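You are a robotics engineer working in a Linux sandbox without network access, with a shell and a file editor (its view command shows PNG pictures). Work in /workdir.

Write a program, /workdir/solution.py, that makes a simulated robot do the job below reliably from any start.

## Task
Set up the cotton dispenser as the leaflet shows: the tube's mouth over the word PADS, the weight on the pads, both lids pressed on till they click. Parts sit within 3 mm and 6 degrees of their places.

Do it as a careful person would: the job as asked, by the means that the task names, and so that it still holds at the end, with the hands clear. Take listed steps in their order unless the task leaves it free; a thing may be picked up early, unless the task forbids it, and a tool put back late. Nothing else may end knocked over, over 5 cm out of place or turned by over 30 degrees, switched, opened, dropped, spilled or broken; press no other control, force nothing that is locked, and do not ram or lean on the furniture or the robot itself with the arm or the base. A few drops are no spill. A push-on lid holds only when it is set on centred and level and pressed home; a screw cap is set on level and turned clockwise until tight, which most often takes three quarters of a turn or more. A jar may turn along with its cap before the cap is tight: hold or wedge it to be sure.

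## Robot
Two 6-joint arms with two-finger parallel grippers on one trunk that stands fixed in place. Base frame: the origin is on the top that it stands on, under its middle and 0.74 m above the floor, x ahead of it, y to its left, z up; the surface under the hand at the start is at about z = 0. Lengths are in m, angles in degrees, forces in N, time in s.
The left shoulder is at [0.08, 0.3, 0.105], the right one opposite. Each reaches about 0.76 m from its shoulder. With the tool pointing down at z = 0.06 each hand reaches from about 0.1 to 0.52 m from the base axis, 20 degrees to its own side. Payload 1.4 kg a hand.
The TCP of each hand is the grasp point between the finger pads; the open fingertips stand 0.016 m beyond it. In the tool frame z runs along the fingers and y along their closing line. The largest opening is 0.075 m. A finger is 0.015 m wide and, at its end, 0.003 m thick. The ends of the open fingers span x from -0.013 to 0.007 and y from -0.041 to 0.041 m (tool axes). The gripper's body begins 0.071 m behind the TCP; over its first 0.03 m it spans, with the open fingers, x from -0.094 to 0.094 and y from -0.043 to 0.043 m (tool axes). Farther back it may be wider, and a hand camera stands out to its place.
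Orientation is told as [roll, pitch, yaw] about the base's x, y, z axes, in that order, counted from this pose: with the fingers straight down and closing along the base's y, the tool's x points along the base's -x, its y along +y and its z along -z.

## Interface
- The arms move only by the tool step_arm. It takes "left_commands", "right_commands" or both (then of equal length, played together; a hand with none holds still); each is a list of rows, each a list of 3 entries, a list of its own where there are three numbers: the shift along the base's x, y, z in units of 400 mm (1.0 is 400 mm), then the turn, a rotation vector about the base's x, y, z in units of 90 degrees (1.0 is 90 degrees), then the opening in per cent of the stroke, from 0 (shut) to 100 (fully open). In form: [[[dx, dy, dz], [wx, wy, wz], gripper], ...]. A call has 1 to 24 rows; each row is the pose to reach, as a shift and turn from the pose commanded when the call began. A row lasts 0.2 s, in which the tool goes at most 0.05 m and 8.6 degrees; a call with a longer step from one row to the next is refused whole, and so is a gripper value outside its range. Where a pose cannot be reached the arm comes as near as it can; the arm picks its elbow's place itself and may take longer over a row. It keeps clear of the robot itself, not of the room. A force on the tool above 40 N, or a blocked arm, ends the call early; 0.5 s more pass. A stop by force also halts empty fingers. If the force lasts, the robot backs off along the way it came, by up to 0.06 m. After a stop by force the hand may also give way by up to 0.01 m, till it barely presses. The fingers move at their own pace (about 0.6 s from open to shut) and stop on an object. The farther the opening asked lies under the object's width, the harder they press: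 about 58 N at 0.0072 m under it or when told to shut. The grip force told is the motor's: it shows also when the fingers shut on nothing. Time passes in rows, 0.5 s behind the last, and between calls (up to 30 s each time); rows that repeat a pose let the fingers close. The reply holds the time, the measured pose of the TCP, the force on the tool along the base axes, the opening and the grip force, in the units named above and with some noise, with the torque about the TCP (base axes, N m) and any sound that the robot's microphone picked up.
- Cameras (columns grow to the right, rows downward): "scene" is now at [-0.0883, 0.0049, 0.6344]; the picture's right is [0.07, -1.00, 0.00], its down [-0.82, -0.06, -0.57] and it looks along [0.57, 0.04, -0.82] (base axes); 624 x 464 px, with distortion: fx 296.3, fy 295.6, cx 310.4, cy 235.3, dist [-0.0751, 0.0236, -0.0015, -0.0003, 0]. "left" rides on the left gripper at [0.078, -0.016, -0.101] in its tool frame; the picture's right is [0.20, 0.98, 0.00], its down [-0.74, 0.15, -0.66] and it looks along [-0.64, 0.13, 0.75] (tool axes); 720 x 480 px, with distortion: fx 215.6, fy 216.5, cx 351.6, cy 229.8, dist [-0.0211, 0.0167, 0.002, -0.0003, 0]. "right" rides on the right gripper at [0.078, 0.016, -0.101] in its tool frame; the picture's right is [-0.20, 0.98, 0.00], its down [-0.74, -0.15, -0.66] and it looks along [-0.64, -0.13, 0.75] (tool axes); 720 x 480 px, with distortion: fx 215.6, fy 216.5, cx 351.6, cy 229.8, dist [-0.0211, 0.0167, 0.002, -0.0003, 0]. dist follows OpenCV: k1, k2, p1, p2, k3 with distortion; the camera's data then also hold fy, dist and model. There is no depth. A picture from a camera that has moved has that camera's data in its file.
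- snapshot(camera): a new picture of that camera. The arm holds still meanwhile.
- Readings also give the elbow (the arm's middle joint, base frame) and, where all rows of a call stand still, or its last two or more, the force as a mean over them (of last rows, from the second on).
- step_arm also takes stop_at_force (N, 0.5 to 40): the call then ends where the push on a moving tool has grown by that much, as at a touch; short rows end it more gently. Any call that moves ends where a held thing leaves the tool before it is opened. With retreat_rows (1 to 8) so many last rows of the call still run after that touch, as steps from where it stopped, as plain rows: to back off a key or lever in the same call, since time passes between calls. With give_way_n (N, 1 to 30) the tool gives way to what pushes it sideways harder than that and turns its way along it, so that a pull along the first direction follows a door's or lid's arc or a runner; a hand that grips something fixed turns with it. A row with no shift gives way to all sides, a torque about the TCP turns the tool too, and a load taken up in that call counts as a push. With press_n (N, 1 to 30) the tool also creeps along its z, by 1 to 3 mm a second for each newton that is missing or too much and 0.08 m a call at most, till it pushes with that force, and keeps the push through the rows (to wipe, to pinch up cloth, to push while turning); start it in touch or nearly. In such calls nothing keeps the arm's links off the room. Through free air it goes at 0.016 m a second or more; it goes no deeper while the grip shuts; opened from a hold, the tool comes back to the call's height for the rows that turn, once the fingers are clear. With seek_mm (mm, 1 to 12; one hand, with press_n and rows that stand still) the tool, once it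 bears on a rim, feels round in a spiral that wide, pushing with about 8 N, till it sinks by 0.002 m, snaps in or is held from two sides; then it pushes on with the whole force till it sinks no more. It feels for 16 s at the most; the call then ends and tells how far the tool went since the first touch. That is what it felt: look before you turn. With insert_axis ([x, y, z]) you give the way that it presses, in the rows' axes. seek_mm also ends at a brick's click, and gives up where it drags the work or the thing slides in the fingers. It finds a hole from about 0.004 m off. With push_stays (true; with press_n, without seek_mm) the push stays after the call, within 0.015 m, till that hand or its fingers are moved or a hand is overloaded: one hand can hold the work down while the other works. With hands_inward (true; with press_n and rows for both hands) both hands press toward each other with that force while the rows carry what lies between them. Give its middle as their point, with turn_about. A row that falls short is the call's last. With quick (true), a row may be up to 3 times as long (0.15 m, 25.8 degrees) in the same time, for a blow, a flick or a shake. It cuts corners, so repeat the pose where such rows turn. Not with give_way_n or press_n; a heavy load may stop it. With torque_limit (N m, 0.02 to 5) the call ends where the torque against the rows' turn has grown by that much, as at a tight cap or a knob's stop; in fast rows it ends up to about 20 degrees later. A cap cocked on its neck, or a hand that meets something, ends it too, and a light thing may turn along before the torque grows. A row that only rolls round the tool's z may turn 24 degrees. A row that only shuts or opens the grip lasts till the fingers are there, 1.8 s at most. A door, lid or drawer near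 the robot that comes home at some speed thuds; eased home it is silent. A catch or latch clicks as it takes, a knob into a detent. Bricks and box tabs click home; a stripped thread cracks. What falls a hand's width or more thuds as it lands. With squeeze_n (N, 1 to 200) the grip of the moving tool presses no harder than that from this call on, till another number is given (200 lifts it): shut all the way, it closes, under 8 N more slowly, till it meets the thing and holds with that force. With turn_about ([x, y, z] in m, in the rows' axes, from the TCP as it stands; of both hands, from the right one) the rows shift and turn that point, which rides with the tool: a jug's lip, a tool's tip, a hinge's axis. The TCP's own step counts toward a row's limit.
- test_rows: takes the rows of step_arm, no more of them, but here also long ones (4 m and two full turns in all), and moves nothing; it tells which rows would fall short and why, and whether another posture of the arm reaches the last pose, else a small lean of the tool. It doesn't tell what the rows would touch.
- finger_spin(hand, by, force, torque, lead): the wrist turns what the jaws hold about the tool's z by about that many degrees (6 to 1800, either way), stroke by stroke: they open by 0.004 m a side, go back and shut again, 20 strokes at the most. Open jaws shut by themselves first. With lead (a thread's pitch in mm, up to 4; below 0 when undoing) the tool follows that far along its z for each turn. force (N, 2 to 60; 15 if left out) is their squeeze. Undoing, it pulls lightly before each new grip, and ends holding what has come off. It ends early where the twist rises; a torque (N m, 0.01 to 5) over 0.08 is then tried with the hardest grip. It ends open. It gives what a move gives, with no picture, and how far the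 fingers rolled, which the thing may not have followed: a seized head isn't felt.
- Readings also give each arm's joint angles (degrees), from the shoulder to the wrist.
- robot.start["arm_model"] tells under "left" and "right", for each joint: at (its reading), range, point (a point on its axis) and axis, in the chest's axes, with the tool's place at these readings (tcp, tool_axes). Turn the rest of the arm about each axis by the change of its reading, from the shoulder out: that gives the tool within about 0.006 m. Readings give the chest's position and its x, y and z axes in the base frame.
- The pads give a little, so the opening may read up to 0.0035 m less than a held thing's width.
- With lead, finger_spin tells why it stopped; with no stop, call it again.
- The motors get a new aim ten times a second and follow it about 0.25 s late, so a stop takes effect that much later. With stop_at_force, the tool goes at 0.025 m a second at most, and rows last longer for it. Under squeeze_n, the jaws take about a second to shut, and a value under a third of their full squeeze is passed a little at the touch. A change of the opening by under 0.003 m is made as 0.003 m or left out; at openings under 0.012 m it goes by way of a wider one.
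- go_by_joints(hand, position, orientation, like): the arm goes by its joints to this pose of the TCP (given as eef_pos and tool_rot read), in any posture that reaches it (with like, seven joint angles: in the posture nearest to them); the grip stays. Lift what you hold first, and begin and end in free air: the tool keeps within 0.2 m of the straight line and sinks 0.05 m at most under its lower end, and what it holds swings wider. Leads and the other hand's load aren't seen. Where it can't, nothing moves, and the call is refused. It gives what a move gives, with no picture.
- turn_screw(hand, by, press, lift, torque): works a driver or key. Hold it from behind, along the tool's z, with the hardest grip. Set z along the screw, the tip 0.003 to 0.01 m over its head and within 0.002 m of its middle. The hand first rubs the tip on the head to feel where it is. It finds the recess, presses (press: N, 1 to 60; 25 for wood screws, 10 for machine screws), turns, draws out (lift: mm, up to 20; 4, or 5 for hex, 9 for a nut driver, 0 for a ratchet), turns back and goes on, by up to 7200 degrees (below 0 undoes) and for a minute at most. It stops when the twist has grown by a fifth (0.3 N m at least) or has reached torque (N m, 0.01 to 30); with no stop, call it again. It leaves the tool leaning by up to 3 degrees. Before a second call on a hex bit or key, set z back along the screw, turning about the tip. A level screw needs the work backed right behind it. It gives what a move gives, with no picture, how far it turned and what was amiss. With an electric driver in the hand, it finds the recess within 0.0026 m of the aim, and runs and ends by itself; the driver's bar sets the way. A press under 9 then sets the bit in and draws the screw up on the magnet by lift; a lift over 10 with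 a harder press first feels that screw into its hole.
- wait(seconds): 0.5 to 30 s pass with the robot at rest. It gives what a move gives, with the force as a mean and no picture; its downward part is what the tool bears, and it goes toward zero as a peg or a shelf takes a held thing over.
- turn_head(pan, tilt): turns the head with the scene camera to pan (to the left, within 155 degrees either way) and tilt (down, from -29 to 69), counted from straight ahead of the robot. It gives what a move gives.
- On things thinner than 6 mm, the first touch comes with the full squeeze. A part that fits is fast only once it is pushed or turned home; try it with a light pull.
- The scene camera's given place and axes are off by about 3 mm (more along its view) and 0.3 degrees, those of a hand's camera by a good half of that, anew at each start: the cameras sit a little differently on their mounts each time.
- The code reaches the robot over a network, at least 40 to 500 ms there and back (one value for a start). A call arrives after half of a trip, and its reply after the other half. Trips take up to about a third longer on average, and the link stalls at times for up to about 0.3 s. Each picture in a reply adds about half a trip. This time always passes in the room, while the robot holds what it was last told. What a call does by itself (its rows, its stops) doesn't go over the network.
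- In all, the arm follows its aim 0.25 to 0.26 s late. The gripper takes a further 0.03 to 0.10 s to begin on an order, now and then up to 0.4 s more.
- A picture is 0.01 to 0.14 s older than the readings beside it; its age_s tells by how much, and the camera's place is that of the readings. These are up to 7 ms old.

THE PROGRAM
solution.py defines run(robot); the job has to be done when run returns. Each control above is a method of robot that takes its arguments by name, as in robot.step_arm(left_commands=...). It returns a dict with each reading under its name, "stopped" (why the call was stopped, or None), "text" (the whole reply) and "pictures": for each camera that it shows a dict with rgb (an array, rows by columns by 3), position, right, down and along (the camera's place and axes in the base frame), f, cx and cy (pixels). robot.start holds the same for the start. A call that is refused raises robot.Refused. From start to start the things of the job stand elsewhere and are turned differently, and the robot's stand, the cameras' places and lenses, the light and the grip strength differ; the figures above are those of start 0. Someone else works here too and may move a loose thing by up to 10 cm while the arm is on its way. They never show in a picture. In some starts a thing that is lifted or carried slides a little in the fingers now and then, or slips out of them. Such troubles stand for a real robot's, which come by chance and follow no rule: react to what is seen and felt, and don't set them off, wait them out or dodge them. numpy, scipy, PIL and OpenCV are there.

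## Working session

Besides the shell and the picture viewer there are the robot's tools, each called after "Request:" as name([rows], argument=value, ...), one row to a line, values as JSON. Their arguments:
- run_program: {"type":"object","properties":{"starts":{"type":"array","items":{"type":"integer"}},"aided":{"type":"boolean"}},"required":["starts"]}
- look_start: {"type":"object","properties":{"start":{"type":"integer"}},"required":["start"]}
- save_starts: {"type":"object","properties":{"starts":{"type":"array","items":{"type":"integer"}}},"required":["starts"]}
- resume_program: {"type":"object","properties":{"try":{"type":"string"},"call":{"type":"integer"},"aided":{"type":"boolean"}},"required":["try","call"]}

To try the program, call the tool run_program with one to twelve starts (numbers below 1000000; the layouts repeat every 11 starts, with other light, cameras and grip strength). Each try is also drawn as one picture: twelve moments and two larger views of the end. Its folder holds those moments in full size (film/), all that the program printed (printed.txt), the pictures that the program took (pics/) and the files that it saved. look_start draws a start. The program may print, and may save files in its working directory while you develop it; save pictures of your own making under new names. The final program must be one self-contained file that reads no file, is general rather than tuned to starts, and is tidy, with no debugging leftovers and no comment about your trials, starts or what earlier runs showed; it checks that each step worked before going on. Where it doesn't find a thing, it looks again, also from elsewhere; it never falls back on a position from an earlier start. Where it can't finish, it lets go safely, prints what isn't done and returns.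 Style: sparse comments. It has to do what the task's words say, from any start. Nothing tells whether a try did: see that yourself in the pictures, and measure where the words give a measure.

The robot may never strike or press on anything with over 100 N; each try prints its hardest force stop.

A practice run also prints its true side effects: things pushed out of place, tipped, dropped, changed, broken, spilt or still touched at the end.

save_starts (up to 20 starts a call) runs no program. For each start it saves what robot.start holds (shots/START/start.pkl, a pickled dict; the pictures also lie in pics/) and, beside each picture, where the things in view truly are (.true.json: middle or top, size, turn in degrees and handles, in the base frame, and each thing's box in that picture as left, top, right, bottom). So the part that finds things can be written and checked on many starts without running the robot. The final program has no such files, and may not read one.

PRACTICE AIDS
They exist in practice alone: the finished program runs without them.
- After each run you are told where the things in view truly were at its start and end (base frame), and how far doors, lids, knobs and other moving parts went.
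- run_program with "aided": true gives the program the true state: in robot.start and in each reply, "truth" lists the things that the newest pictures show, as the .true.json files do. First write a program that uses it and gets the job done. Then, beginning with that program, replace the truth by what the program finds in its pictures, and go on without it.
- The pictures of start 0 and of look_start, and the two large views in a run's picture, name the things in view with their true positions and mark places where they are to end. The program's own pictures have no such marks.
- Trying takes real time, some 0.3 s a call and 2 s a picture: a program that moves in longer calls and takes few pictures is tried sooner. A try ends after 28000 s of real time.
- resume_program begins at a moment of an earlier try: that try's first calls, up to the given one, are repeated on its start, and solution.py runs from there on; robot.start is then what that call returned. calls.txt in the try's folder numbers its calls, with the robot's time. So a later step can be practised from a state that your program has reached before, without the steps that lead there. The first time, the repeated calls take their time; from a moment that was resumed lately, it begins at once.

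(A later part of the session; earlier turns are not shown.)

```bash
cd /workdir && cat src/k_scout.py src/l_job.py
```

```text
# ---------------------------------------------------------------- keeping track of the parts

NUDGED = sigmas(4, 0.1, 0.05, 4)
SLIPPED = np.array([1.2 * MM, 0.2 * MM, 1.2 * MM, 0.4 * DEG, 3 * DEG, 0.4 * DEG])
SEARCH_ORDER = (BLOCK, TONER, BUDS, ROUND_LID, SQUARE_LID, PADS, TUBE, JAR, WEIGHT)


class Scout:
    """Finds the parts, and finds them again when they have moved."""

    def __init__(self, robot, world, sight, planner, hands):
        self.robot, self.world, self.sight, self.planner, self.hands = robot, world, sight, planner, hands
        self.shunned = {part: [] for part in SEARCH_ORDER}  # places where a find did not bear a closer look
        self.lost = {}  # where a part was when it dropped or vanished
        self.backdrops = []  # scene pictures from before that
        self.sure = set()  # seen again from close by
        self.plain = set()  # not too faint for the scene camera

    def slack(self, part):
        """Covariance of what may have happened to the part unnoticed."""
        world = self.world
        if world.parent[part] is None:
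            return world.jolt(part, NUDGED)
        if world.parent[part] is part.home:
            return world.jolt(part, sigmas(1.5, min(12, (part.entry - part.seat[2, 3]) / MM / 2), 3, 3))
        A = adjoint(inv(world.value[part]) @ frame(TIP / 2))
        return A * SLIPPED ** 2 @ A.T + world.jolt(part, sigmas(0, 0.3 * (part.height - part.grip.tip) / MM, 0, 2))

    def sees(self, view, part):
        seen = self.sight.observe(view, part, self.slack(part), part in self.sure)
        far = np.linalg.norm(self.world.middle(part) - self.world.pose(view.name)[:3, 3])
        telling = far < 0.34 or (view.name == 'scene' and part in self.plain)
        if seen and view.name == 'scene':
            self.plain.add(part)
        elif seen and far < (0.5 if part in (*LIDS, BUDS, TONER) else 0.36):
            self.sure.add(part)
        return seen if seen or telling else None

    def doubt(self, part):
        self.sure.discard(part)
        self.plain.discard(part)

    def dismiss(self, part):
        self.shunned[part] = self.shunned[part][-3:] + [self.world.pose(part)[:2, 3]]
        self.world.forget(part)

    def search(self, view, part, around=None):
        """Looks for the part on the table, or only around a point; first on its home if it fell there."""
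        self.doubt(part)
        poses, shunned = stances(part), self.shunned[part] * (view.name == 'scene')
        astray = part in (BUDS, TONER) and (part in self.lost or self.planner.whim)
        area = self.planner.table(0.1 if astray else 0.005)
        if around is not None:
            area = np.clip(around[:2] + [[-0.12], [0.12]], *area)
        if part in self.lost and part.home in self.world.value:
            rim = apply(self.world.pose(part.home), np.r_[part.seat[:2, 3], part.entry])
            if np.hypot(*(rim - self.lost[part])[:2]) < 0.06 and self.sight.search(
                    view, part, [raised(T, rim[2]) for T in poses], rim[:2] + [[-0.03], [0.03]], shunned):
                return True
            poses += fallen_stances(part, bool(around is not None or view.stale.any() or self.planner.whim))
        return self.sight.search(view, part, poses, area, shunned)

    def track(self, view, part):
        """Like sees, for a loose part; if it is gone, it is looked for round about."""
        seen = self.sees(view, part)
        if seen is False:
            middle = self.world.middle(part)
            if part in self.sure:
                self.lost[part] = middle
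            self.search(view, part, middle)
        return seen

    def loose_parts(self):
        return [part for part in SEARCH_ORDER if part in self.world.value and self.world.parent[part] is None]

    def review(self, camera):
        view = self.sight.take(camera)
        for part in self.loose_parts():
            self.track(view, part)
        return view

    def view_of(self, point, hands=SIDES, ignore=()):
        arm, T = self.planner.viewpoint(hands, np.r_[point[:2], max(point[2] - 0.06, 0)], ignore)
        arm.grip(STROKE)
        self.hands.travel(arm, T)
        return self.review(arm.hand)

    def look(self, arm, part):
        """Updates the block, the part and its home from the hand's camera; whether the part shows."""
        world, view = self.world, self.sight.take(arm.hand)
        if self.sees(view, BLOCK) is False and self.track(self.sight.take('scene'), BLOCK) is False:
            raise Trouble('the block has moved')
        if world.parent[part] is not None:
            if part.home is not BLOCK:
                self.sight.observe(view, part.home)
            return self.sees(view, part)
        seen = self.track(view, part)
        if seen is False:
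            raise Trouble(f'the {part.name} is not where it was')
        T = world.pose(part)
        if seen and (lean_of(T) < 45 * DEG or is_lying_jar(part, T)) and self.sight.face(view, part):
            raise Trouble(f'the {part.name} faces another way')
        return seen

    def confirm(self, part):
        """Takes a close look at a part in doubt, and forgets it unless it is there."""
        for _ in range(2):
            if part in self.loose_parts() and part not in self.sure:
                with suppress(Trouble):
                    view = self.view_of(self.world.middle(part), ignore=[part])
                    if part in self.sure:
                        self.sight.face(view, part, part in self.lost)
        if part in self.loose_parts() and part not in self.sure:
            self.dismiss(part)
        return part in self.world.value

    def views(self, part):
        """Pictures from ever more places, each of where the part is likeliest after those before."""
        group = STEPS[:4] if part in STEPS[:4] else STEPS[4:]
        hints = [self.world.middle(other) for other in group if other in self.world.value] or [(0.35, 0, 0)]
        spots = self.planner.open_table(part, 0.13, 0.5, 0.03, 0.03)
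        apart = np.linalg.norm(spots[:, None] - spots, axis=2)
        odds = np.exp(-np.linalg.norm((spots - self.lost.get(part, np.mean(hints, 0)))[:, :2], axis=1) / 0.2)
        self.hands.park()
        view = self.review('scene')
        for backdrop in self.backdrops * (part in self.lost):
            view.compare(backdrop, apply(inv(view.told), self.lost[part] * [1, 1, 0]))
        yield view
        odds *= (0.6 if part in (TUBE, JAR) else 0.25) ** self.sight.reveals(view, part, spots)
        for _ in range(10):
            k = np.argmax(odds * ((apart < 0.1) @ odds))
            odds[apart[k] < 0.05] *= 0.1
            with suppress(Trouble):
                view = self.view_of(spots[k])
                odds *= 0.05 ** self.sight.reveals(view, part, spots, 0.4)
                yield view
        self.hands.park()
        for pan in (30, -30, 0):
            self.robot.turn_head(pan=pan, tilt=58)
            yield self.sight.take('scene')

    def find(self, part):
        if not self.confirm(part) and not any(self.search(view, part) and self.confirm(part) for view in self.views(part)):
            raise Trouble(f'the {part.name} is nowhere to be seen')

    def survey(self):
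        """Maps the table, calibrates each arm on the block, and makes sure of every part."""
        sight, planner, view = self.sight, self.planner, self.sight.take('scene')
        self.backdrops = [view, view]
        planner.wall = sight.find_line(view, 1, (0.39, 0.9), -MIXES[BRIGHT], 10) or planner.wall
        planner.tape = sight.find_line(view, 1, (-0.6, 0), MIXES[BAMBOO], 6) or planner.tape
        for part in (*LEAFLETS, *SEARCH_ORDER):
            if part not in self.world.value:
                sight.search(view, part, stances(part), BACK_OF_TABLE if part in LEAFLETS else planner.table())
        self.find(BLOCK)
        for hand in SIDES:
            self.view_of(self.world.middle(BLOCK), [hand])
        for part in STEPS[::-1]:
            self.find(part)


# ---------------------------------------------------------------- the job

class Job:
    def __init__(self, robot):
        self.robot, self.world = robot, World()
        self.arms = {hand: Arm(robot, hand, self.world) for hand in SIDES}
        self.sight = Sight(robot, self.world, self.arms)
        self.planner = Planner(self.world, self.arms)
        self.hands = Hands(self.world, self.arms, self.planner)
        self.scout = Scout(robot, self.world, self.sight, self.planner, self.hands)
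        self.heard = {}  # how many clicks there had been when a part was picked up

    def begin(self):
        for hand, arm in self.arms.items():
            self.sight.find_fingers(View(hand, self.robot.start['pictures'][hand]))
            lift = [self.planner.via(hand, arm.q, arm.pose[2, 3] + dz) for dz in (0.02, 0.04, 0.06, 0.08)]
            arm.follow(lift + [PARKED])
        self.persist(self.scout.survey)

    def pick(self, part, plan):
        world, hands, arm = self.world, self.hands, plan.arm

        def grasp(lift=0.0):
            T = world.pose(part) @ plan.grasp
            return frame(lift * unit(UP - T[2, 1] * T[:3, 1])) @ T

        arm.hold, self.heard[part] = plan.grip, self.clicks()
        arm.grip(gape(arm.hold.width))
        hands.travel(arm, grasp(hover(part)))
        seen = self.scout.look(arm, part)
        hands.slide(arm, grasp(6 * MM))
        if not self.scout.look(arm, part) and not seen:
            self.scout.doubt(part)
            raise Trouble(f'the {part.name} does not show between the fingers')
        hands.close_in(arm, grasp(), sigmas(0.9 if arm.hold.width < 0.03 else 1.4, 1, 3, 2.5))
        arm.grip(0, part.squeeze)
        if not arm.grips():
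            self.scout.doubt(part)
            raise Trouble(f'the fingers did not close on the {part.name}')
        world.attach(part, arm.tool)
        world.loosen(part, world.jolt(part, sigmas(1, 0.3, 0.7, 2), arm.hold.tip))
        hands.rise(arm, hover(part))

    def set_down(self, arm, part, spot):
        world, hands = self.world, self.hands
        hands.travel(arm, raised(spot, 0.025) @ inv(world.value[part]))
        self.scout.look(arm, part)
        hands.slide(arm, raised(spot, 4 * MM) @ inv(world.value[part]))
        hands.lower(arm, part, spot, MM)
        arm.grip(gape(arm.width))
        if lean_of(spot) < 60 * DEG:
            world.attach(part, None)
            world.loosen(part, world.jolt(part, sigmas(1.5, 3, 3, 2)))
            world.assume(None, part, righted(world.pose(part)), RESTING)
        else:
            self.sight.suppose(part, spot)
        if part in self.scout.lost:
            self.scout.lost[part] = world.middle(part)
            self.scout.doubt(part)
        hands.rise(arm, hover(part))

    def enter(self, arm, part, turn, offset):
        """Aims the held part at its home's opening and lowers it in; False if it catches on the rim."""
        world, hands = self.world, self.hands

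        def goal(height):
            return frame(offset) @ world.pose(part.home) @ upright(*part.seat[:2, 3], height, turn)

        def tool(height):
            return goal(height) @ inv(world.value[part])

        tolerance = sigmas(0.5 * part.play / MM, 1, 1.6, 0.9 if part.period == 90 * DEG else 1.8 if part.period else 8)
        hands.travel(arm, tool(part.entry + 0.015))
        for k in range(5):
            if self.scout.look(arm, part) is False:
                raise Trouble(f'the {part.name} does not show in the fingers')
            if not 2 * MM < self.level(part) - part.entry < 8 * MM:
                hands.slide(arm, tool(part.entry + 5.5 * MM))
                hands.trim(arm, part, goal(part.entry), tolerance)
            elif hands.trim(arm, part, goal(part.entry), tolerance, 1.1 + 0.2 * k):
                break
        if hands.lower(arm, part, goal(part.entry - 4.5 * MM), 2 * MM) > 2.5 * MM:
            return False
        for height in sorted({max(sunk(part), part.entry - 0.015), sunk(part)}, reverse=True):
            if self.level(part) > height + 6 * MM:
                hands.slide(arm, tool(height), free=False)
            if hands.lower(arm, part, goal(height), 1.8 * MM) > 5 * MM:
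                return False
        self.scout.look(arm, part)
        if self.level(part) > sunk(part) + 3.5 * MM:
            return False
        for k in range(4 if part is BUDS else 0):  # no wall guides the sheaf: it lands where it is let go
            if apply(world.relative(part.home, arm.tool)[0], TIP)[2] < part.entry + 2 * MM:
                hands.rise(arm, 6 * MM)
            if hands.trim(arm, part, goal(self.level(part)), sigmas(0.6, 1, 1, 30), 1 + 0.2 * k):
                break
            self.scout.look(arm, part)
        return True

    def insert(self, arm, part, turn):
        for shift in (0, -2 * MM, 2 * MM, 0):  # a picture tells least about the distance
            toward_camera = unit((self.world.pose(arm.hand) - self.world.pose(part))[:3, 3] * [1, 1, 0])
            if self.enter(arm, part, turn, shift * toward_camera):
                break
            self.hands.rise(arm, 0.012 + max(part.entry - self.level(part), 0))
        else:
            raise Trouble(f'the {part.name} does not go into the {part.home.name}')
        arm.grip(part.grip.width + 8 * MM)
        self.settle(part)
        self.hands.rise(arm, max(part.height, part.entry - sunk(part)) - part.grip.tip + 0.02)
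        self.scout.look(arm, part)

    def settle(self, part):
        """Takes it that a part let go in its home has dropped onto its seat."""
        self.world.attach(part, part.home)
        seat = part.seat @ upright(0, 0, 0, yaw_of(self.world.value[part]))
        self.world.put(part, seat, sigmas(0.6 * part.play / MM, 1.5, 0.5, 2), part.home)

    def level(self, part):
        """Height of the part's foot in its home; infinite unless it is over the opening."""
        place = self.world.relative(part.home, part)[0][:3, 3]
        return place[2] if np.hypot(*(place - part.seat[:3, 3])[:2]) < 0.025 else np.inf

    def seated(self, part):
        if part not in self.world.value or self.world.parent[part] is not part.home:
            return False
        T = inv(part.seat) @ self.world.value[part]
        return T[2, 3] < 4 * MM and lean_of(T) < 5 * DEG and abs(wrap(yaw_of(T), part.period or DEG)) < 4.5 * DEG

    def clicks(self):
        return sum(arm.clicks for arm in self.arms.values())

    def fast(self, part):
        return part not in LIDS or self.clicks() > self.heard[part]

    def install(self, part):
        scout = self.scout
        for _ in range(4):
            if self.seated(part):
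                return
            view = scout.review('scene')
            for other in scout.loose_parts():
                scout.confirm(other)
            scout.find(BLOCK)
            scout.find(part)
            scout.backdrops[1:] = [view]
            plan = self.planner.next_move(part)
            if plan is None:
                scout.dismiss(part)
                raise Trouble(f'no arm can bring the {part.name} to its place')
            self.pick(part, plan)
            if plan.spot is None:
                self.insert(plan.arm, part, plan.turn)
            else:
                self.set_down(plan.arm, part, plan.spot @ upright(0, 0, 0, plan.turn))
        raise Trouble(f'the {part.name} does not sit right')

    def press(self, lid):
        """Bears down on the knob with the shut fingertips, ever harder, till the lid clicks."""
        world, hands = self.world, self.hands

        def knob():
            return apply(world.pose(lid), UP * lid.height)

        def lever(hand):
            _, joints, axes = skeleton(hand, world.aim(hand, poses))
            return (np.cross(axes, knob() - joints)[..., 3:, 2] ** 2).sum(-1) / 0.01 ** 2

        corner = np.where(TILTS > 0, -5.5, 5)[:, None, None] * MM * ATTITUDES[..., 0] + ATTITUDES @ TIP
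        poses = frame(knob() - corner, ATTITUDES)
        arm, T = self.planner.best(SIDES, poses, 0, [lid, lid.home], (0, 0.02), lever)
        T = frame(-knob()) @ T
        arm.grip(0)
        hands.travel(arm, frame(knob() + UP * 0.02) @ T)
        if not self.scout.look(arm, lid) or not self.seated(lid):
            raise Trouble(f'the {lid.name} does not lie level')
        hands.slide(arm, frame(knob() + UP * 7 * MM) @ T)
        hands.close_in(arm, frame(knob()) @ T, sigmas(1, 1, 3, 5))
        for push in (9, 14, 19, 24, 29):
            arm.bow(0.3 * DEG, push)
            if self.fast(lid):
                return hands.rise(arm, 0.025)
        raise Trouble(f'the {lid.name} did not click')

    def step(self, part):
        self.install(part)
        if not self.fast(part):
            self.press(part)

    def follow_drop(self, arm, part):
        """Looks whether a part that slipped out has landed in its home; if not, it must be searched for."""
        above = self.level(part) - part.entry
        self.scout.lost[part] = self.world.middle(part)
        self.settle(part)
        landed = above < -2 * MM
        try:
            self.hands.rise(arm, 0.04)
            arm.grip(STROKE)
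            landed = (above < 0.04 and self.scout.look(arm, part)) or landed
        finally:
            if not landed:
                self.world.forget(part)

    def recover(self):
        """Frees the hands and takes them out of the way."""
        for arm in self.arms.values():
            arm.rest()
            part = arm.load()
            if part and arm.grips():
                self.hands.rise(arm, 0.02 + max(part.entry - self.level(part), 0))
                self.set_down(arm, part, self.planner.rest_for(arm, part))
            elif part:
                self.follow_drop(arm, part)
            elif arm.pose[2, 3] < 0.22:
                if arm.opening == 0:
                    arm.grip(arm.width + 0.012)
                self.hands.rise(arm, 0.05)
        self.hands.park()

    def persist(self, action, *args, tries=12):
        """Recovers and tries again after each trouble, unless it is the same one over and over."""
        setbacks = []
        while len(setbacks) < tries and (len(setbacks) < 4 or len(set(setbacks[-4:])) > 1):
            try:
                self.planner.whim = 1.5 * max(len(setbacks) - 1, 0)
                if setbacks:
                    self.recover()
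                return action(*args)
            except Trouble as trouble:
                print(f'Setback: {trouble}.')
                setbacks.append(str(trouble))
        raise Trouble(setbacks[-1])

    def work(self):
        self.begin()
        for part in STEPS:
            self.persist(self.step, part)

    def undone(self):
        return [part.name for part in STEPS if not (self.seated(part) and self.fast(part))]


def run(robot):
    job = Job(robot)
    with suppress(Trouble):
        job.work()
    with suppress(Trouble):
        job.persist(job.recover, tries=3)
    if job.undone():
        print('Not done:', ', '.join(job.undone()) + '.')
```

```bash
cd /workdir && cat src/h_sight.py && grep -n "def compare" -A22 src/d_view.py
```

```text
# ---------------------------------------------------------------- looking

RESTING = sigmas(10, 0.25, 0.1, 12)
LYING = sigmas(10, 1, 1.5, 12)
PROPPED = sigmas(10, 4, 7, 12)
BACK_OF_TABLE = np.array([[0.42, -0.75], [0.7, 0.45]])
MODEL_ERROR = np.diag(sigmas(0.12, 0.2, 0.1, 0.15) ** 2)


def stances(part):
    if part in LEAFLETS:
        return [upright(0, 0, 0, a * DEG) @ LEAFLET_STANCE for a in range(-108, -71, 3)]
    step = {BLOCK: 6, TUBE: 30, TONER: 30}.get(part, 11.25) * DEG
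    return [upright(0, 0, 0, a) for a in np.arange(0, max(part.period - 0.01, 0.01), step)]


def fallen_stances(part, propped):
    """How a dropped part may come to rest: fallen over, and also propped on something if asked."""
    low, poses = part.height < 0.04, []
    props = [(15 if low else 70, 0)] + {TONER: [(110, 0)], JAR: [(90, -25), (90, 25)]}.get(part, [])
    for lean, roll in [(round(lean / DEG), 0) for lean in part.leans] + props * propped:
        period = {90: 180, 180: 90}.get(lean, 360) if part in TWO_ENDED else 360
        poses += list(upright(0, 0, 0, np.arange(0, period, 24 if low else 12) * DEG) @ part.leaning(lean * DEG, roll * DEG))
    return poses + [raised(T, BLOCK.height) for T in stances(part)[::2]] * propped


def perch_of(T):
    return T[2, 3] * (lean_of(T) < DEG)


def freedom(part, T):
    """How far a part that seems to rest at T may be off that pose."""
    if part in LEAFLETS:
        return sigmas(10, 5, 2, 3)
    if T[2, 3] < MM:
        return RESTING
    rolled = is_lying_jar(part, T) and abs(T[2, 0] * T[2, 1]) > 0.1
    return PROPPED if rolled or np.abs(lean_of(T) - part.leans).min() > 3 * DEG else LYING


def outdoes(fit, rival):
    return fit.quality > rival.quality + 0.04 + 0.008 * max(fit.strain - rival.strain, 0)


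def is_lying_jar(part, T):
    return part is JAR and abs(T[2, 2]) < 0.7


def end_for_end(part):
    return frame(UP * part.height, spin(0, np.pi))


class Sight:
    """Takes pictures and feeds what they show to the filter."""

    def __init__(self, robot, world, arms):
        self.robot, self.world, self.arms = robot, world, arms

    def take(self, camera):
        return self.prepare(View(camera, self.robot.snapshot(camera=camera)['pictures'][camera]))

    def prepare(self, view):
        world = self.world
        if view.name == 'scene':
            world.told['scene'] = view.told
        else:
            self.arms[view.name].sync(view.told @ inv(world.told[view.name]))
        back = inv(world.pose(view.name))
        around = unit(np.array([d for d in product((-1, 0, 1), repeat=3) if any(d)]))
        for hand, arm in self.arms.items():
            q, stand = arm.q + world.offset(hand), back @ world.stand(hand)
            view.cover(apply(stand, np.vstack([ROOTS[hand] - UP * dz + around * 0.042 for dz in (0, 0.075)])))
            centres, radii = balls(hand, q[None], arm.width)
            if hand == view.name:
                centres, radii = centres[:, UPPER_ARM], radii[UPPER_ARM]
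                view.cover(apply(stand @ upright(*ROOTS[hand], q[0]) @ frame(LINKS[0], spin(1, q[1])), BRACKET))
                for hull in gripper_hulls(arm.width):
                    view.cover(apply(back @ world.pose(arm.tool), hull))
            for centre, radius in zip(centres[0], radii):
                view.cover(apply(stand, centre + around * max(0.95 * radius, 0.014)))
        return view

    def find_fingers(self, view):
        """Calibrates a hand camera against the fingers in its picture."""
        arm = self.arms[view.name]
        M, H = self.world.relative(view.name, arm.tool)
        fit = view.fit(finger_shape(arm.width), M, H @ self.world.cov @ H.T + MODEL_ERROR, masked=False)
        if fit and fit.quality > 0.6:
            self.world.update(H, fit.info, fit.pull, MODEL_ERROR)

    def find_line(self, view, axis, span, mix, half):
        """Where a line on the table that stands out in the colour mix crosses an axis, or None."""
        far, along = np.arange(*span, 0.003), np.arange(-0.05, 0.55, 0.005)
        P = np.zeros((len(far), len(along), 3))
        P[..., axis], P[..., 1 - axis] = far[:, None], along
        P = apply(inv(self.world.pose(view.name)), P)
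        uv = view.project(P)
        tone = np.where(view.shows(P, uv), np.log(view.sample(uv) + 1) @ mix, np.nan)
        ridge = tone[half:-half] - np.maximum(tone[:-2 * half], tone[2 * half:])
        ridge = np.nan_to_num(ridge.clip(-0.1, 0.15)).mean(1)
        return far[half + ridge.argmax()] if ridge.max() > 0.015 else None

    def screens(self, view, part):
        back = inv(self.world.pose(view.name))
        return [(other.screen, back @ self.world.pose(other)) for other in self.world.parts()
                if other is not part and (other.shape.solids or other is not part.home)]

    def share(self, view, part, M):
        """How much of the part's outline nothing hides."""
        shape = part.shape_at(self.world.pose(view.name) @ M)
        return len(view.outline(shape, M, self.screens(view, part))) / max(len(view.outline(shape, M, framed=False)), 1)

    def reveals(self, view, part, spots, reach=np.inf):
        """How much of the part the picture would show at each of the spots on the table."""
        corners = np.r_[np.eye(3), -np.eye(3)[:2]] * [0.02, 0.02, part.height / 2]
        P = apply(inv(self.world.pose(view.name)), (spots[:, None] + corners).reshape(-1, 3))
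        seen = view.shows(P, view.project(P)) & (np.linalg.norm(P, axis=1) < reach)
        for other, pose in self.screens(view, part):
            seen &= ~other.hides(inv(pose)[:3, 3], apply(inv(pose), P))
        return seen.reshape(len(spots), -1).mean(1)

    def observe(self, view, part, slack=None, sure=False):
        """Whether the part shows where it is believed to be; None if the picture can't tell.

        slack is the covariance of a disturbance that it may or may not have met.
        A part that has been made sure of before needs less proof.
        """
        world, screens, shape = self.world, self.screens(view, part), part.shape_at(self.world.pose(part))
        M, H = world.relative(view.name, part)
        share, fixed = self.share(view, part, M), part is BLOCK or isinstance(world.parent[part], Part)
        if share < (0.12 if fixed else 0.6 if view.name == 'scene' else 0.3):
            return None
        proof = 0.8 * shape.proof if view.name == 'scene' else min(shape.proof, 0.34) if sure else shape.proof
        prior = H @ world.cov @ H.T + 4 * MODEL_ERROR
        fit = view.fit(shape, M, prior, screens)
        if slack is not None and not (fixed and fit and fit.quality > 0.4):
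            loose = view.fit(shape, M, prior + slack, screens)
            if loose and loose.quality > proof and (not fit or fit.strain > 14 or outdoes(loose, fit)):
                world.loosen(part, slack)
                fit = loose
        if not fit or fit.quality < 0.7 * proof or fit.strain > 40:
            return False if len(view.outline(shape, M, screens)) > 24 else None
        if fit.quality < proof:
            return None
        world.update(H, fit.info, fit.pull, MODEL_ERROR * max(1.0, (np.linalg.norm(M[:3, 3]) / 0.2) ** 2))
        return True

    def shortlist(self, part, poses):
        """The first few poses that differ, cut through nothing, and touch something if they need a prop."""
        others = [(other.body, inv(self.world.pose(other))) for other in self.world.parts() if other is not part]
        kept = []
        for T in poses:
            alike = sum(np.linalg.norm((T - K)[:3, 3]) + abs(T - K)[2, :3].max() / 10 < 0.02 for K in kept)
            if alike < 2 and len(kept) < (13 if freedom(part, T) is RESTING else 11):
                gap = min((depth_into(body, apply(back @ T, part.hull)).min() for body, back in others), default=1)
                if part not in STEPS or -0.009 < gap < (0.012 if freedom(part, T) is PROPPED else 9):
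                    kept.append(T)
        return kept

    def candidates(self, view, part, poses, area):
        """Scores and poses of the part's fits to what neither other parts nor long lines explain."""
        world, camera, covered = self.world, self.world.pose(view.name), view.covered.copy()
        view.covered |= view.stale
        perch = perch_of(poses[0])
        for other in world.parts():
            props = perch > 0.02 if other is BLOCK else perch > 0.05 and world.parent[other] is not None
            if other is not part and not props:
                view.cover(apply(inv(camera) @ world.pose(other), other.hull), 1)
        found, steps = [], camera[:2, :3] * max(part.height, 2 * part.radius)
        for rank, T in enumerate(self.shortlist(part, view.scan(part, camera, poses, area))):
            shape, M = part.shape_at(T, True), inv(camera) @ T
            A = adjoint(frame(UP * part.height / 2, T[:3, :3].T))
            prior = A * sigmas(4, 4, max(0.7, freedom(part, T)[3] / DEG), 12 if part in STEPS else 3) ** 2 @ A.T
            fit = view.fit(shape, M, prior) if rank < 5 else view.refine(shape, M, prior, M)
            if fit and fit.count > 20:
                seen, whole = (view.outline(shape, fit.pose, framed=f)[:, 11].sum() + 1 for f in (True, False))
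                beside = [min(view.support(shape, frame(s * step) @ fit.pose) for s in (-1, 1)) for step in steps]
                line = max(0, *beside) * (part in STEPS and lean_of(T) > 10 * DEG)
                score = (view.support(shape, fit.pose) + 2 * (fit.quality * seen - line)) / 3 / max(seen, 0.7 * whole)
                found.append((score - 0.003 * fit.strain - max(shape.proof - 0.05, 0.3), T))
        view.covered = covered
        return found

    def likeness(self, view, part, T):
        M = inv(self.world.pose(view.name)) @ T
        if is_lying_jar(part, T):
            top = max(upright(0, 0, 0, YAWS[::12]), key=lambda turn: (T @ turn)[2, 1])
            return max(view.support(JAR_FLANK, M @ raised(top, z * MM)) for z in np.linspace(-6, 6, 17))
        return view.support(part.shape, M, 0.4 * (part is not JAR))

    def face(self, view, part, upset=False):
        """Tries the part in all poses with the same outline; True if it fits better in another one."""
        T = self.world.pose(part)
        turns = upright(0, 0, 0, np.arange(-12, 348, 6) * DEG if part in (TUBE, TONER) else np.zeros(5))
        if part in (TUBE, JAR) and (upset or lean_of(T) > 45 * DEG):
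            turns = np.r_[turns, turns @ end_for_end(part)]
        support = [self.likeness(view, part, T @ turn) for turn in turns]
        if max(support) > max(support[:5]) + 2:
            self.enter(view, part, T @ turns[np.argmax(support)])
            return True
        return False

    def suppose(self, part, T):
        self.world.put(part, T, np.zeros(6))
        self.world.loosen(part, self.world.jolt(part, freedom(part, T), part.height / 2))

    def enter(self, view, part, T):
        self.suppose(part, T)
        return self.observe(view, part)

    def search(self, view, part, poses, area, shunned=()):
        """Looks for the part on the table, and enters it if it is found."""
        before = self.world.save()
        found = [f for _, level in groupby(poses, perch_of) for f in self.candidates(view, part, list(level), area)]
        for score, T in sorted(found, key=lambda f: -f[0]):
            if score > 0 and all(np.hypot(*(T[:2, 3] - spot)) > 0.012 for spot in shunned):
                if self.enter(view, part, T):
                    self.face(view, part)
                    return True
                self.world.restore(before)
        return False


26:    def compare(self, earlier, spared):
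27-        """Marks as stale where no edge has come or gone since an earlier picture, except round a point."""
28-        if np.allclose(self.told, earlier.told, atol=1e-3):
29-            change = self.rgb - earlier.rgb * np.median((self.rgb + 1) / (earlier.rgb + 1))
30-            change = np.abs(cv2.GaussianBlur(change, (0, 0), 1.5) - cv2.GaussianBlur(change, (0, 0), 5)).max(2)
31-            self.stale |= cv2.erode(np.uint8(change < 5 * np.median(change)), np.ones((11, 11)))
32-            cv2.circle(self.stale, self.project(spared).astype(int).tolist(), 30, 0, -1)
33-
34-    def project(self, P):
35-        z = np.maximum(P[..., 2], 1e-3)
36-        x, y = np.clip(P[..., 0] / z, -4, 4), np.clip(P[..., 1] / z, -4, 4)
37-        k1, k2, p1, p2, k3 = self.dist
38-        r2 = x * x + y * y
39-        k = 1 + r2 * (k1 + r2 * (k2 + r2 * k3))
40-        u = x * k + 2 * p1 * x * y + p2 * (r2 + 2 * x * x)
41-        v = y * k + 2 * p2 * x * y + p1 * (r2 + 2 * y * y)
42-        return np.stack([u, v], -1) * self.focal + self.centre
43-
44-    def sample(self, uv, image=None):
45-        image = self.rgb if image is None else image
46-        flat = uv.reshape(-1, 2).astype(np.float32)
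47-        n = len(flat)
48-        grid = np.pad(flat, ((0, -n % 1024), (0, 0))).reshape(-1, 1024, 2)
```

```bash
cd /workdir && cat src/i_plan.py src/j_hands.py
```

```text
# ---------------------------------------------------------------- planning

PARKED = np.array([0, -38, -8, -50, 0, 0]) * DEG
ATTITUDES = pointing(YAWS, TILTS[:, None])
CLUTTER = ((0.03, 0.035), (0.17, 0.125))  # what stands beyond the tape: how far from it, how high
REGRASP = 3.0
Transfer = namedtuple('Transfer', 'cost arm grip grasp turn spot')


def gape(width):
    return min(width + 24 * MM, STROKE)


def hover(part):
    """How far above its grasp the hand is clear of the part."""
    return part.height - part.grip.tip + 0.025


def sunk(part):
    """Height of the part's foot in its home when the fingers let go; wide grips can't follow it in."""
    return max(part.seat[2, 3], part.entry - part.grip.tip + (-15 if part is WEIGHT else 3) * MM)


def righted(T):
    """The pose in which a part comes to rest that is let go on the table at T."""
    return upright(*T[:2, 3], 0, yaw_of(T)) if lean_of(T) < 60 * DEG else T


def depth_into(body, P):
    """Signed distance of points from a part's solids."""
    best = np.inf
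    for hx, hy, z0, z1 in body:
        x, y, z = np.abs(P[..., 0]), np.abs(P[..., 1]), np.abs(P[..., 2] - (z0 + z1) / 2) - (z1 - z0) / 2
        d = np.array([x - hx, y - hy, z] if hy else [np.hypot(x, y) - hx, z])
        best = np.minimum(best, np.linalg.norm(d.clip(0), axis=0) + np.minimum(d.max(0), 0))
    return best


class Planner:
    """Chooses postures and ways that keep clear of everything known."""

    def __init__(self, world, arms):
        self.world, self.arms, self.wall, self.tape = world, arms, 0.7, -0.55
        self.whim, self.dice = 0.0, np.random.default_rng(0)  # so that a failed grasp isn't tried for ever

    def table(self, past_tape=0.005):
        return np.array([[0.06, self.tape - past_tape], [0.62, self.wall]])

    def clearance(self, hand, q, width, ignore=(), load=None):
        """Least distance for each posture; load holds the points of a carried part in the tool frame."""
        world = self.world
        P, radii = balls(hand, q + world.offset(hand), width)
        P = apply(world.stand(hand), P)
        if load is not None:
            P, radii = np.concatenate([apply(world.reach(hand, q), load), P], 1), np.r_[np.zeros(len(load)), radii]
        gaps = [P[..., 2] + 0.01, self.wall - P[..., 1], np.hypot(P[..., 0], P[..., 1]) - 0.045]
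        for part in world.parts():
            if part not in ignore and world.parent[part] != (hand, 'tool'):
                gaps.append(depth_into(part.body, apply(inv(world.pose(part)), P)))
        other = next(side for side in SIDES if side != hand)
        centres, sizes = balls(other, PARKED[None], STROKE)
        gaps += [np.linalg.norm(P - c, axis=-1) - r - 0.04 for c, r in zip(centres[0, :-2:3], sizes[:-2:3])]
        gaps.append(depth_into([(0.062, 0, -0.2, 0.07), (0.045, 0.12, -0.2, -0.03)], P - ROOTS[other]))
        gaps += [np.hypot((P[..., 1] - self.tape + far).clip(0), (P[..., 2] - high).clip(0)) + 0.01 for far, high in CLUTTER]
        return (np.min(gaps, 0) - radii).min(1)

    def cost(self, hand, poses, width, ignore=(), lifts=(0,)):
        """How awkward each tool pose is, with the ways straight up from it; inf if it won't do."""
        q = self.world.aim(hand, raised(poses.reshape(-1, 4, 4), np.array(lifts)[:, None]))
        slack = leeway(q).min(0)
        able = (slack > 2.5 * DEG) & (q[..., 2].min(0) > -60 * DEG)
        cost = np.full(len(slack), np.inf)
        if able.any():
            gap = np.min([self.clearance(hand, level[able], width, ignore) for level in q], 0)
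            room = np.min([elbow_room(hand, level[able], width) for level in q], 0)
            cost[able] = (((q[0, able, 4:] / [50 * DEG, 70 * DEG]) ** 2).sum(1)
                          + (q[0, able, 1].clip(0) / (55 * DEG)) ** 4
                          + ((q[:, able, 2].min(0) + 40 * DEG).clip(None, 0) / (10 * DEG)) ** 2
                          + ((10 * DEG - slack[able]).clip(0) / (3.5 * DEG)) ** 2
                          + np.where(room > 2 * MM, ((0.016 - room).clip(0) / 0.004) ** 2, np.inf)
                          + np.where(gap > 2 * MM, ((0.022 - gap).clip(0) / 0.005) ** 2, np.inf))
        return cost.reshape(poses.shape[:-2])

    def blindness(self, hand, poses, point, ignore):
        """A cost for each tool pose from which the shoulder or other parts stand in the camera's view."""
        world = self.world
        eyes = (poses @ world.told[hand])[..., :3, 3]
        share = np.linspace(0.3, 0.7, 5).reshape(-1, *[1] * (eyes.ndim - 1))
        P = eyes + share[..., None] * (point - eyes)
        free = [depth_into(part.body, apply(inv(world.pose(part)), P)) for part in world.parts() if part not in ignore]
        free.append(depth_into([(0.055, 0, -0.2, 0.03)], P - ROOTS[hand]))
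        return ((0.06 - (np.min(free, 0) / share).min(0)).clip(0) / 0.02) ** 2

    def ease(self, part, grip, T, width, rise=0.0, ignore=()):
        """Cost of each grasp of the part at T, by hand, tilt and yaw."""
        poses, clear = T @ grip.grasps, hover(part)
        level = np.abs(poses[..., 2, 1]) < (0.6 if part is JAR else 0.1 if lean_of(T) > 30 * DEG else 0.4)
        costs = np.full((2, *level.shape), np.inf)
        for cost, hand in zip(costs, SIDES):
            cost[level] = self.cost(hand, poses[level], width, [part, *ignore], (0, clear / 2, max(clear, rise)))
        return costs

    def taking(self, part, grip, start):
        G, middle = grip.grasps, apply(start, UP * part.height / 2)
        costs = self.ease(part, grip, start, gape(grip.width)) + grip.costs
        for cost, hand in zip(costs, SIDES):
            cost += self.blindness(hand, start @ G, middle, [part, BLOCK])
            cost += self.whim * (self.dice.random(grip.costs.shape) + self.dice.random())
            if part is TONER:  # its turn shows only in the label
                cost += (((G @ self.world.told[hand])[..., 1, 3] - 0.02).clip(0) / 0.025) ** 2
        return costs

    def homing(self, part):
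        entry, depth = self.world.pose(part.home) @ upright(*part.seat[:2, 3], part.entry), part.entry - sunk(part)
        costs = self.ease(part, part.grip, raised(entry, -depth), part.grip.width + 8 * MM, depth + 0.015,
                          [part.home] * (part.home is not BLOCK))
        ignore = [part, part.home, BLOCK, PADS, WEIGHT, BUDS]
        return costs + [self.blindness(hand, entry @ part.grip.grasps, entry[:3, 3], ignore) for hand in SIDES]

    def transfer(self, part, grip, take, give, spot=None):
        """The grasp that costs least at both ends, where the part's symmetry leaves its turn free."""
        step = 1 if grip.lean and part.period > np.pi else max(1, round(part.period / YAWS[1]))
        total = sum(cost.reshape(2, len(grip.costs), -1, step).min(2) for cost in (take, give))
        total = total[..., :1] if part.period == 90 * DEG else total
        h, t, k = np.unravel_index(total.argmin(), total.shape)
        i, j = (k + step * cost[h, t, k::step].argmin() for cost in (take, give))
        return Transfer(total[h, t, k], self.arms[list(SIDES)[h]], grip, grip.grasps[t, i], YAWS[j] - YAWS[i], spot)

    def open_table(self, part, near, far, border, room):
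        """A grid of points on the table that leave room to the arms' feet and to all other parts."""
        across = np.arange(self.tape + border, self.wall - border - 0.04, 0.04)
        P = np.array(list(product(np.arange(near, far, 0.04), across, [0.01])))
        gaps = [depth_into(other.body, apply(inv(self.world.pose(other)), P))
                for other in self.world.parts() if other is not part]
        return P[np.min(gaps + [np.hypot(*(P - root)[:, :2].T) - 0.06 for root in ROOTS.values()], 0) > room]

    def free_spots(self, part, grip, turns):
        """Poses on the table in which the grip can leave the part."""
        P = self.open_table(part, 0.2, 0.46, 0.06, 0.04 + max(part.radius, part.height / 2 if grip.lean else 0))
        return np.array([upright(x, y, 0, yaw) @ part.leaning(grip.lean) for x, y, _ in P for yaw in turns])

    def next_move(self, part):
        """The transfer home, or one to a spot on the table from which that is handier; else None."""
        start, home = self.world.pose(part), self.homing(part)

        def leaving(grip, spot):
            return self.ease(part, grip, spot, gape(grip.width))

        def onward(T):
            give = home
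            if lean_of(T) > 45 * DEG:
                give = np.full(home.shape, 3 * REGRASP) + leaving(part.grip, upright(*T[:2, 3])).min(2, keepdims=True)
            return self.transfer(part, part.grip, self.taking(part, part.grip, T), give)

        best = onward(start)
        least = best.cost - REGRASP if lean_of(start) < 45 * DEG else np.inf
        for grip in part.grips_at(start):
            take = self.taking(part, grip, start)
            turns = YAWS[::12] if grip.lean or part.period > np.pi else YAWS[:12:6] if part.period else [0]
            for spot in self.free_spots(part, grip, turns):
                total = 3 * np.linalg.norm((spot - start)[:2, 3])
                if total + take.min() + 0.3 < least:
                    first = self.transfer(part, grip, take, leaving(grip, spot), spot)
                    total += first.cost
                    if total + 0.3 < least and (total := total + onward(righted(spot)).cost) < least:
                        best, least = first, total
        return best if np.isfinite(least) else None

    def rest_for(self, arm, part):
        """A spot on the table where the arm can put down the part as it holds it."""
        rolls = YAWS[::12 if part.period == 90 * DEG else 4] if arm.hold.lean else np.zeros(1)
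        spots = (self.free_spots(part, arm.hold, YAWS[::3])[:, None] @ upright(0, 0, 0, rolls)).reshape(-1, 4, 4)
        far = np.linalg.norm(spots[:, :2, 3] - self.world.pose(part)[:2, 3], axis=1)
        hold = self.world.value[part]
        return self.best([arm.hand], spots @ inv(hold), gape(arm.width), [part], (0, 0.03), lambda hand: 5 * far)[1] @ hold

    def best(self, hands, poses, width, ignore=(), lifts=(0,), bias=lambda hand: 0):
        """The handiest arm and pose among the tool poses."""
        costs = np.array([(self.cost(hand, poses, width, ignore, lifts) + bias(hand)).ravel() for hand in hands])
        h, i = np.unravel_index(costs.argmin(), costs.shape)
        if np.isinf(costs[h, i]):
            raise Trouble('no arm reaches the place')
        return self.arms[list(hands)[h]], poses.reshape(-1, 4, 4)[i]

    def viewpoint(self, hands, point, ignore=()):
        """An arm and a new pose from which its camera sees a point on the table."""
        far = (np.array([[0.175], [0.11]]) / np.cos(TILTS))[..., None]
        poses = frame(point - ATTITUDES[..., 2] * far[..., None], ATTITUDES)
        cost = ((TILTS[:, None] - 10 * DEG) / (25 * DEG)) ** 2 + ((far - 0.175) / 0.05) ** 2
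        cost = cost + self.whim * np.cos(YAWS - self.dice.choice(YAWS))

        def bias(hand):
            same = np.linalg.norm((poses @ self.world.told[hand] - self.world.pose(hand))[..., :3, 3], axis=-1) < 0.05
            return cost + 2 * same + self.blindness(hand, poses, point, [BLOCK, *ignore])

        return self.best(hands, poses, STROKE, bias=bias)

    def line(self, arm, T):
        """Postures along the straight way to a tool pose."""
        start = self.world.pose(arm.tool)
        way = untwist(inv(start) @ T)
        path = self.world.aim(arm.hand, np.array([start @ twist(way * t) for t in np.linspace(0.125, 1, 8)]))
        if leeway(path).min() < min(0.0, leeway(arm.q) - DEG):
            raise Trouble(f'the {arm.hand} arm has no straight way to its goal')
        return path

    def via(self, hand, q, height, band=(0, 1)):
        """A posture like q with the tool at the given height, drawn into a band round the shoulder."""
        T = forward(hand, q)
        out = (T[:3, 3] - ROOTS[hand]) * [1, 1, 0]
        point = ROOTS[hand] * [1, 1, 0] + unit(out) * np.clip(np.linalg.norm(out), *band) + UP * height
        leans = spin(2, q[0]) @ spin(1, -np.arange(0, 60, 2) * DEG) @ spin(2, -q[0])
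        postures = inverse(hand, frame(point, leans @ T[:3, :3]))
        able = leeway(postures) > 4 * DEG
        return postures[able.argmax()] if able.any() else q

    def route(self, arm, goal):
        """Postures along a way to the goal posture."""
        world, hand = self.world, arm.hand
        if leeway(goal) < 0:
            raise Trouble(f'the goal is beyond the reach of the {hand} arm')
        load = arm.load() and apply(world.value[arm.load()], arm.load().hull)
        heights = forward(hand, np.array([arm.q, goal]))[:, 2, 3]
        ways = [[arm.q, goal]]
        for rise, band in product((0.02, 0.05, 0.08, 0.12, 0.16, 0.21), ((0, 1), (0.22, 0.4), (0.25, 0.3))):
            stops = [self.via(hand, q, max(z, heights.min() + rise), band) for q, z in zip(ways[0], heights)]
            ways.append([arm.q, *stops, goal])
        rated = []
        for stops in ways:
            path = np.vstack([np.linspace(a, b, int(np.abs(b - a).max() / (2.5 * DEG)) + 2)[1:]
                              for a, b in zip(stops, stops[1:])])
            T = world.reach(hand, path)
            low = apply(T, TIP[None] if load is None else load)[..., 2].min(1)
            gap = np.minimum(self.clearance(hand, path, arm.width, load=load), elbow_room(hand, path, arm.width) + 0.002)
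            length = np.linalg.norm(np.diff(T[:, :3, 3], axis=0), axis=1).sum()
            if gap.min() > min(0.006, gap[0] - 0.002, gap[-1] - 0.002):
                risk = 300 * ((0.035 - gap).clip(0) ** 2).sum() + 50 * ((0.05 - low).clip(0) ** 2).sum()
                rated.append((length + risk, path))
        for _, path in sorted(rated, key=lambda way: way[0])[:8]:
            if arm.can_reach(path[::-(len(path) // 8 + 1)][::-1]):
                return path
        raise Trouble(f'the {hand} arm finds no free way')


# ---------------------------------------------------------------- moving the hands

class Hands:
    """Moves a tool, or the part in it, to poses of the filter's world. One arm is out at a time."""

    SCATTER = np.array([0.09, 0, 0.3, 0.2, 0.08, 0.15]) * DEG

    def __init__(self, world, arms, planner):
        self.world, self.arms, self.planner = world, arms, planner

    def park(self, but=None):
        for arm in self.arms.values():
            if arm is not but and np.abs(arm.q - PARKED).max() > 5 * DEG:
                arm.follow(self.planner.route(arm, PARKED), 0.04)

    def travel(self, arm, T):
        self.park(but=arm)
        arm.follow(self.planner.route(arm, self.world.aim(arm.hand, T)), 0.025 if arm.load() else 0.035)

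    def slide(self, arm, T, free=True):
        arm.follow(self.planner.line(arm, T), 0.012 if free else 0.006, free)

    def rise(self, arm, height):
        z = arm.pose[2, 3]
        arm.follow([self.planner.via(arm.hand, arm.q, z + height * t) for t in (0.25, 0.5, 0.75, 1)], 0.012)

    def miss(self, arm, key, goal):
        """How far the tool or the held part is from the goal, and how each joint would move it."""
        T = self.world.pose(key)
        J = jacobian(arm.hand, arm.q + self.world.offset(arm.hand), (inv(self.world.pose(arm.tool)) @ T)[:3, 3])
        return np.r_[(goal - T)[:3, 3], rotvec(goal[:3, :3] @ T[:3, :3].T)], J

    def trim(self, arm, key, goal, tolerance, lenience=1.3):
        """Sets the other joints so that the shoulder alone leads to the goal. True if they were set."""
        for stroke in range(8):
            error, J = self.miss(arm, key, goal)
            weigh = (np.eye(6) - np.outer(J[:, 1] / J[2, 1], np.eye(6)[2])) / tolerance[:, None]
            error, J = weigh @ error, weigh @ J
            worst = max(np.hypot(*error[:2]), np.hypot(*error[3:5]), abs(error[5]))
            if worst < (0.8 + 0.1 * stroke if stroke else lenience):
                break
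            options = []
            for joints in (list(c) for n in range(1, 6) for c in combinations((0, 2, 3, 4, 5), n)):
                turn, A = np.zeros(6), J[:, joints]
                turn[joints] = np.linalg.solve(A.T @ A + np.eye(len(joints)) / (3 * DEG) ** 2, A.T @ error)
                left = np.r_[error - J @ turn, turn / (3 * DEG)]
                options.append((left @ left + 0.3 * np.linalg.norm(A * self.SCATTER[joints]), turn))
            turn = min(options, key=lambda option: option[0])[1]
            arm.stroke(arm.q + turn, (turn != 0) * np.where(arm.heading, arm.heading, 1))
        return stroke == 0

    def lower(self, arm, key, goal, slack):
        """Turns the shoulder till the goal's height is near or something bears; gives the rest."""
        for extra in (0.1 * DEG, 0.35 * DEG, 0.6 * DEG):
            error, J = self.miss(arm, key, goal)
            if -error[2] > slack:
                arm.bow(error[2] / J[2, 1] + extra)
        return -self.miss(arm, key, goal)[0][2]

    def close_in(self, arm, goal, tolerance):
        """Takes the tool the last millimetres. Beside the robot's own body the jaws narrow, and nearly there will do."""
        for narrower in (0, 10 * MM, 0):
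            with suppress(Shortfall):
                arm.grip(max(arm.opening - narrower, 0))
                self.trim(arm, arm.tool, goal, tolerance)
                self.lower(arm, arm.tool, goal, 2 * MM)
                return
            if np.linalg.norm(self.miss(arm, arm.tool, goal)[0][:3]) < 3 * MM:
                return
        raise Trouble(f'the {arm.hand} arm does not get close enough')
```

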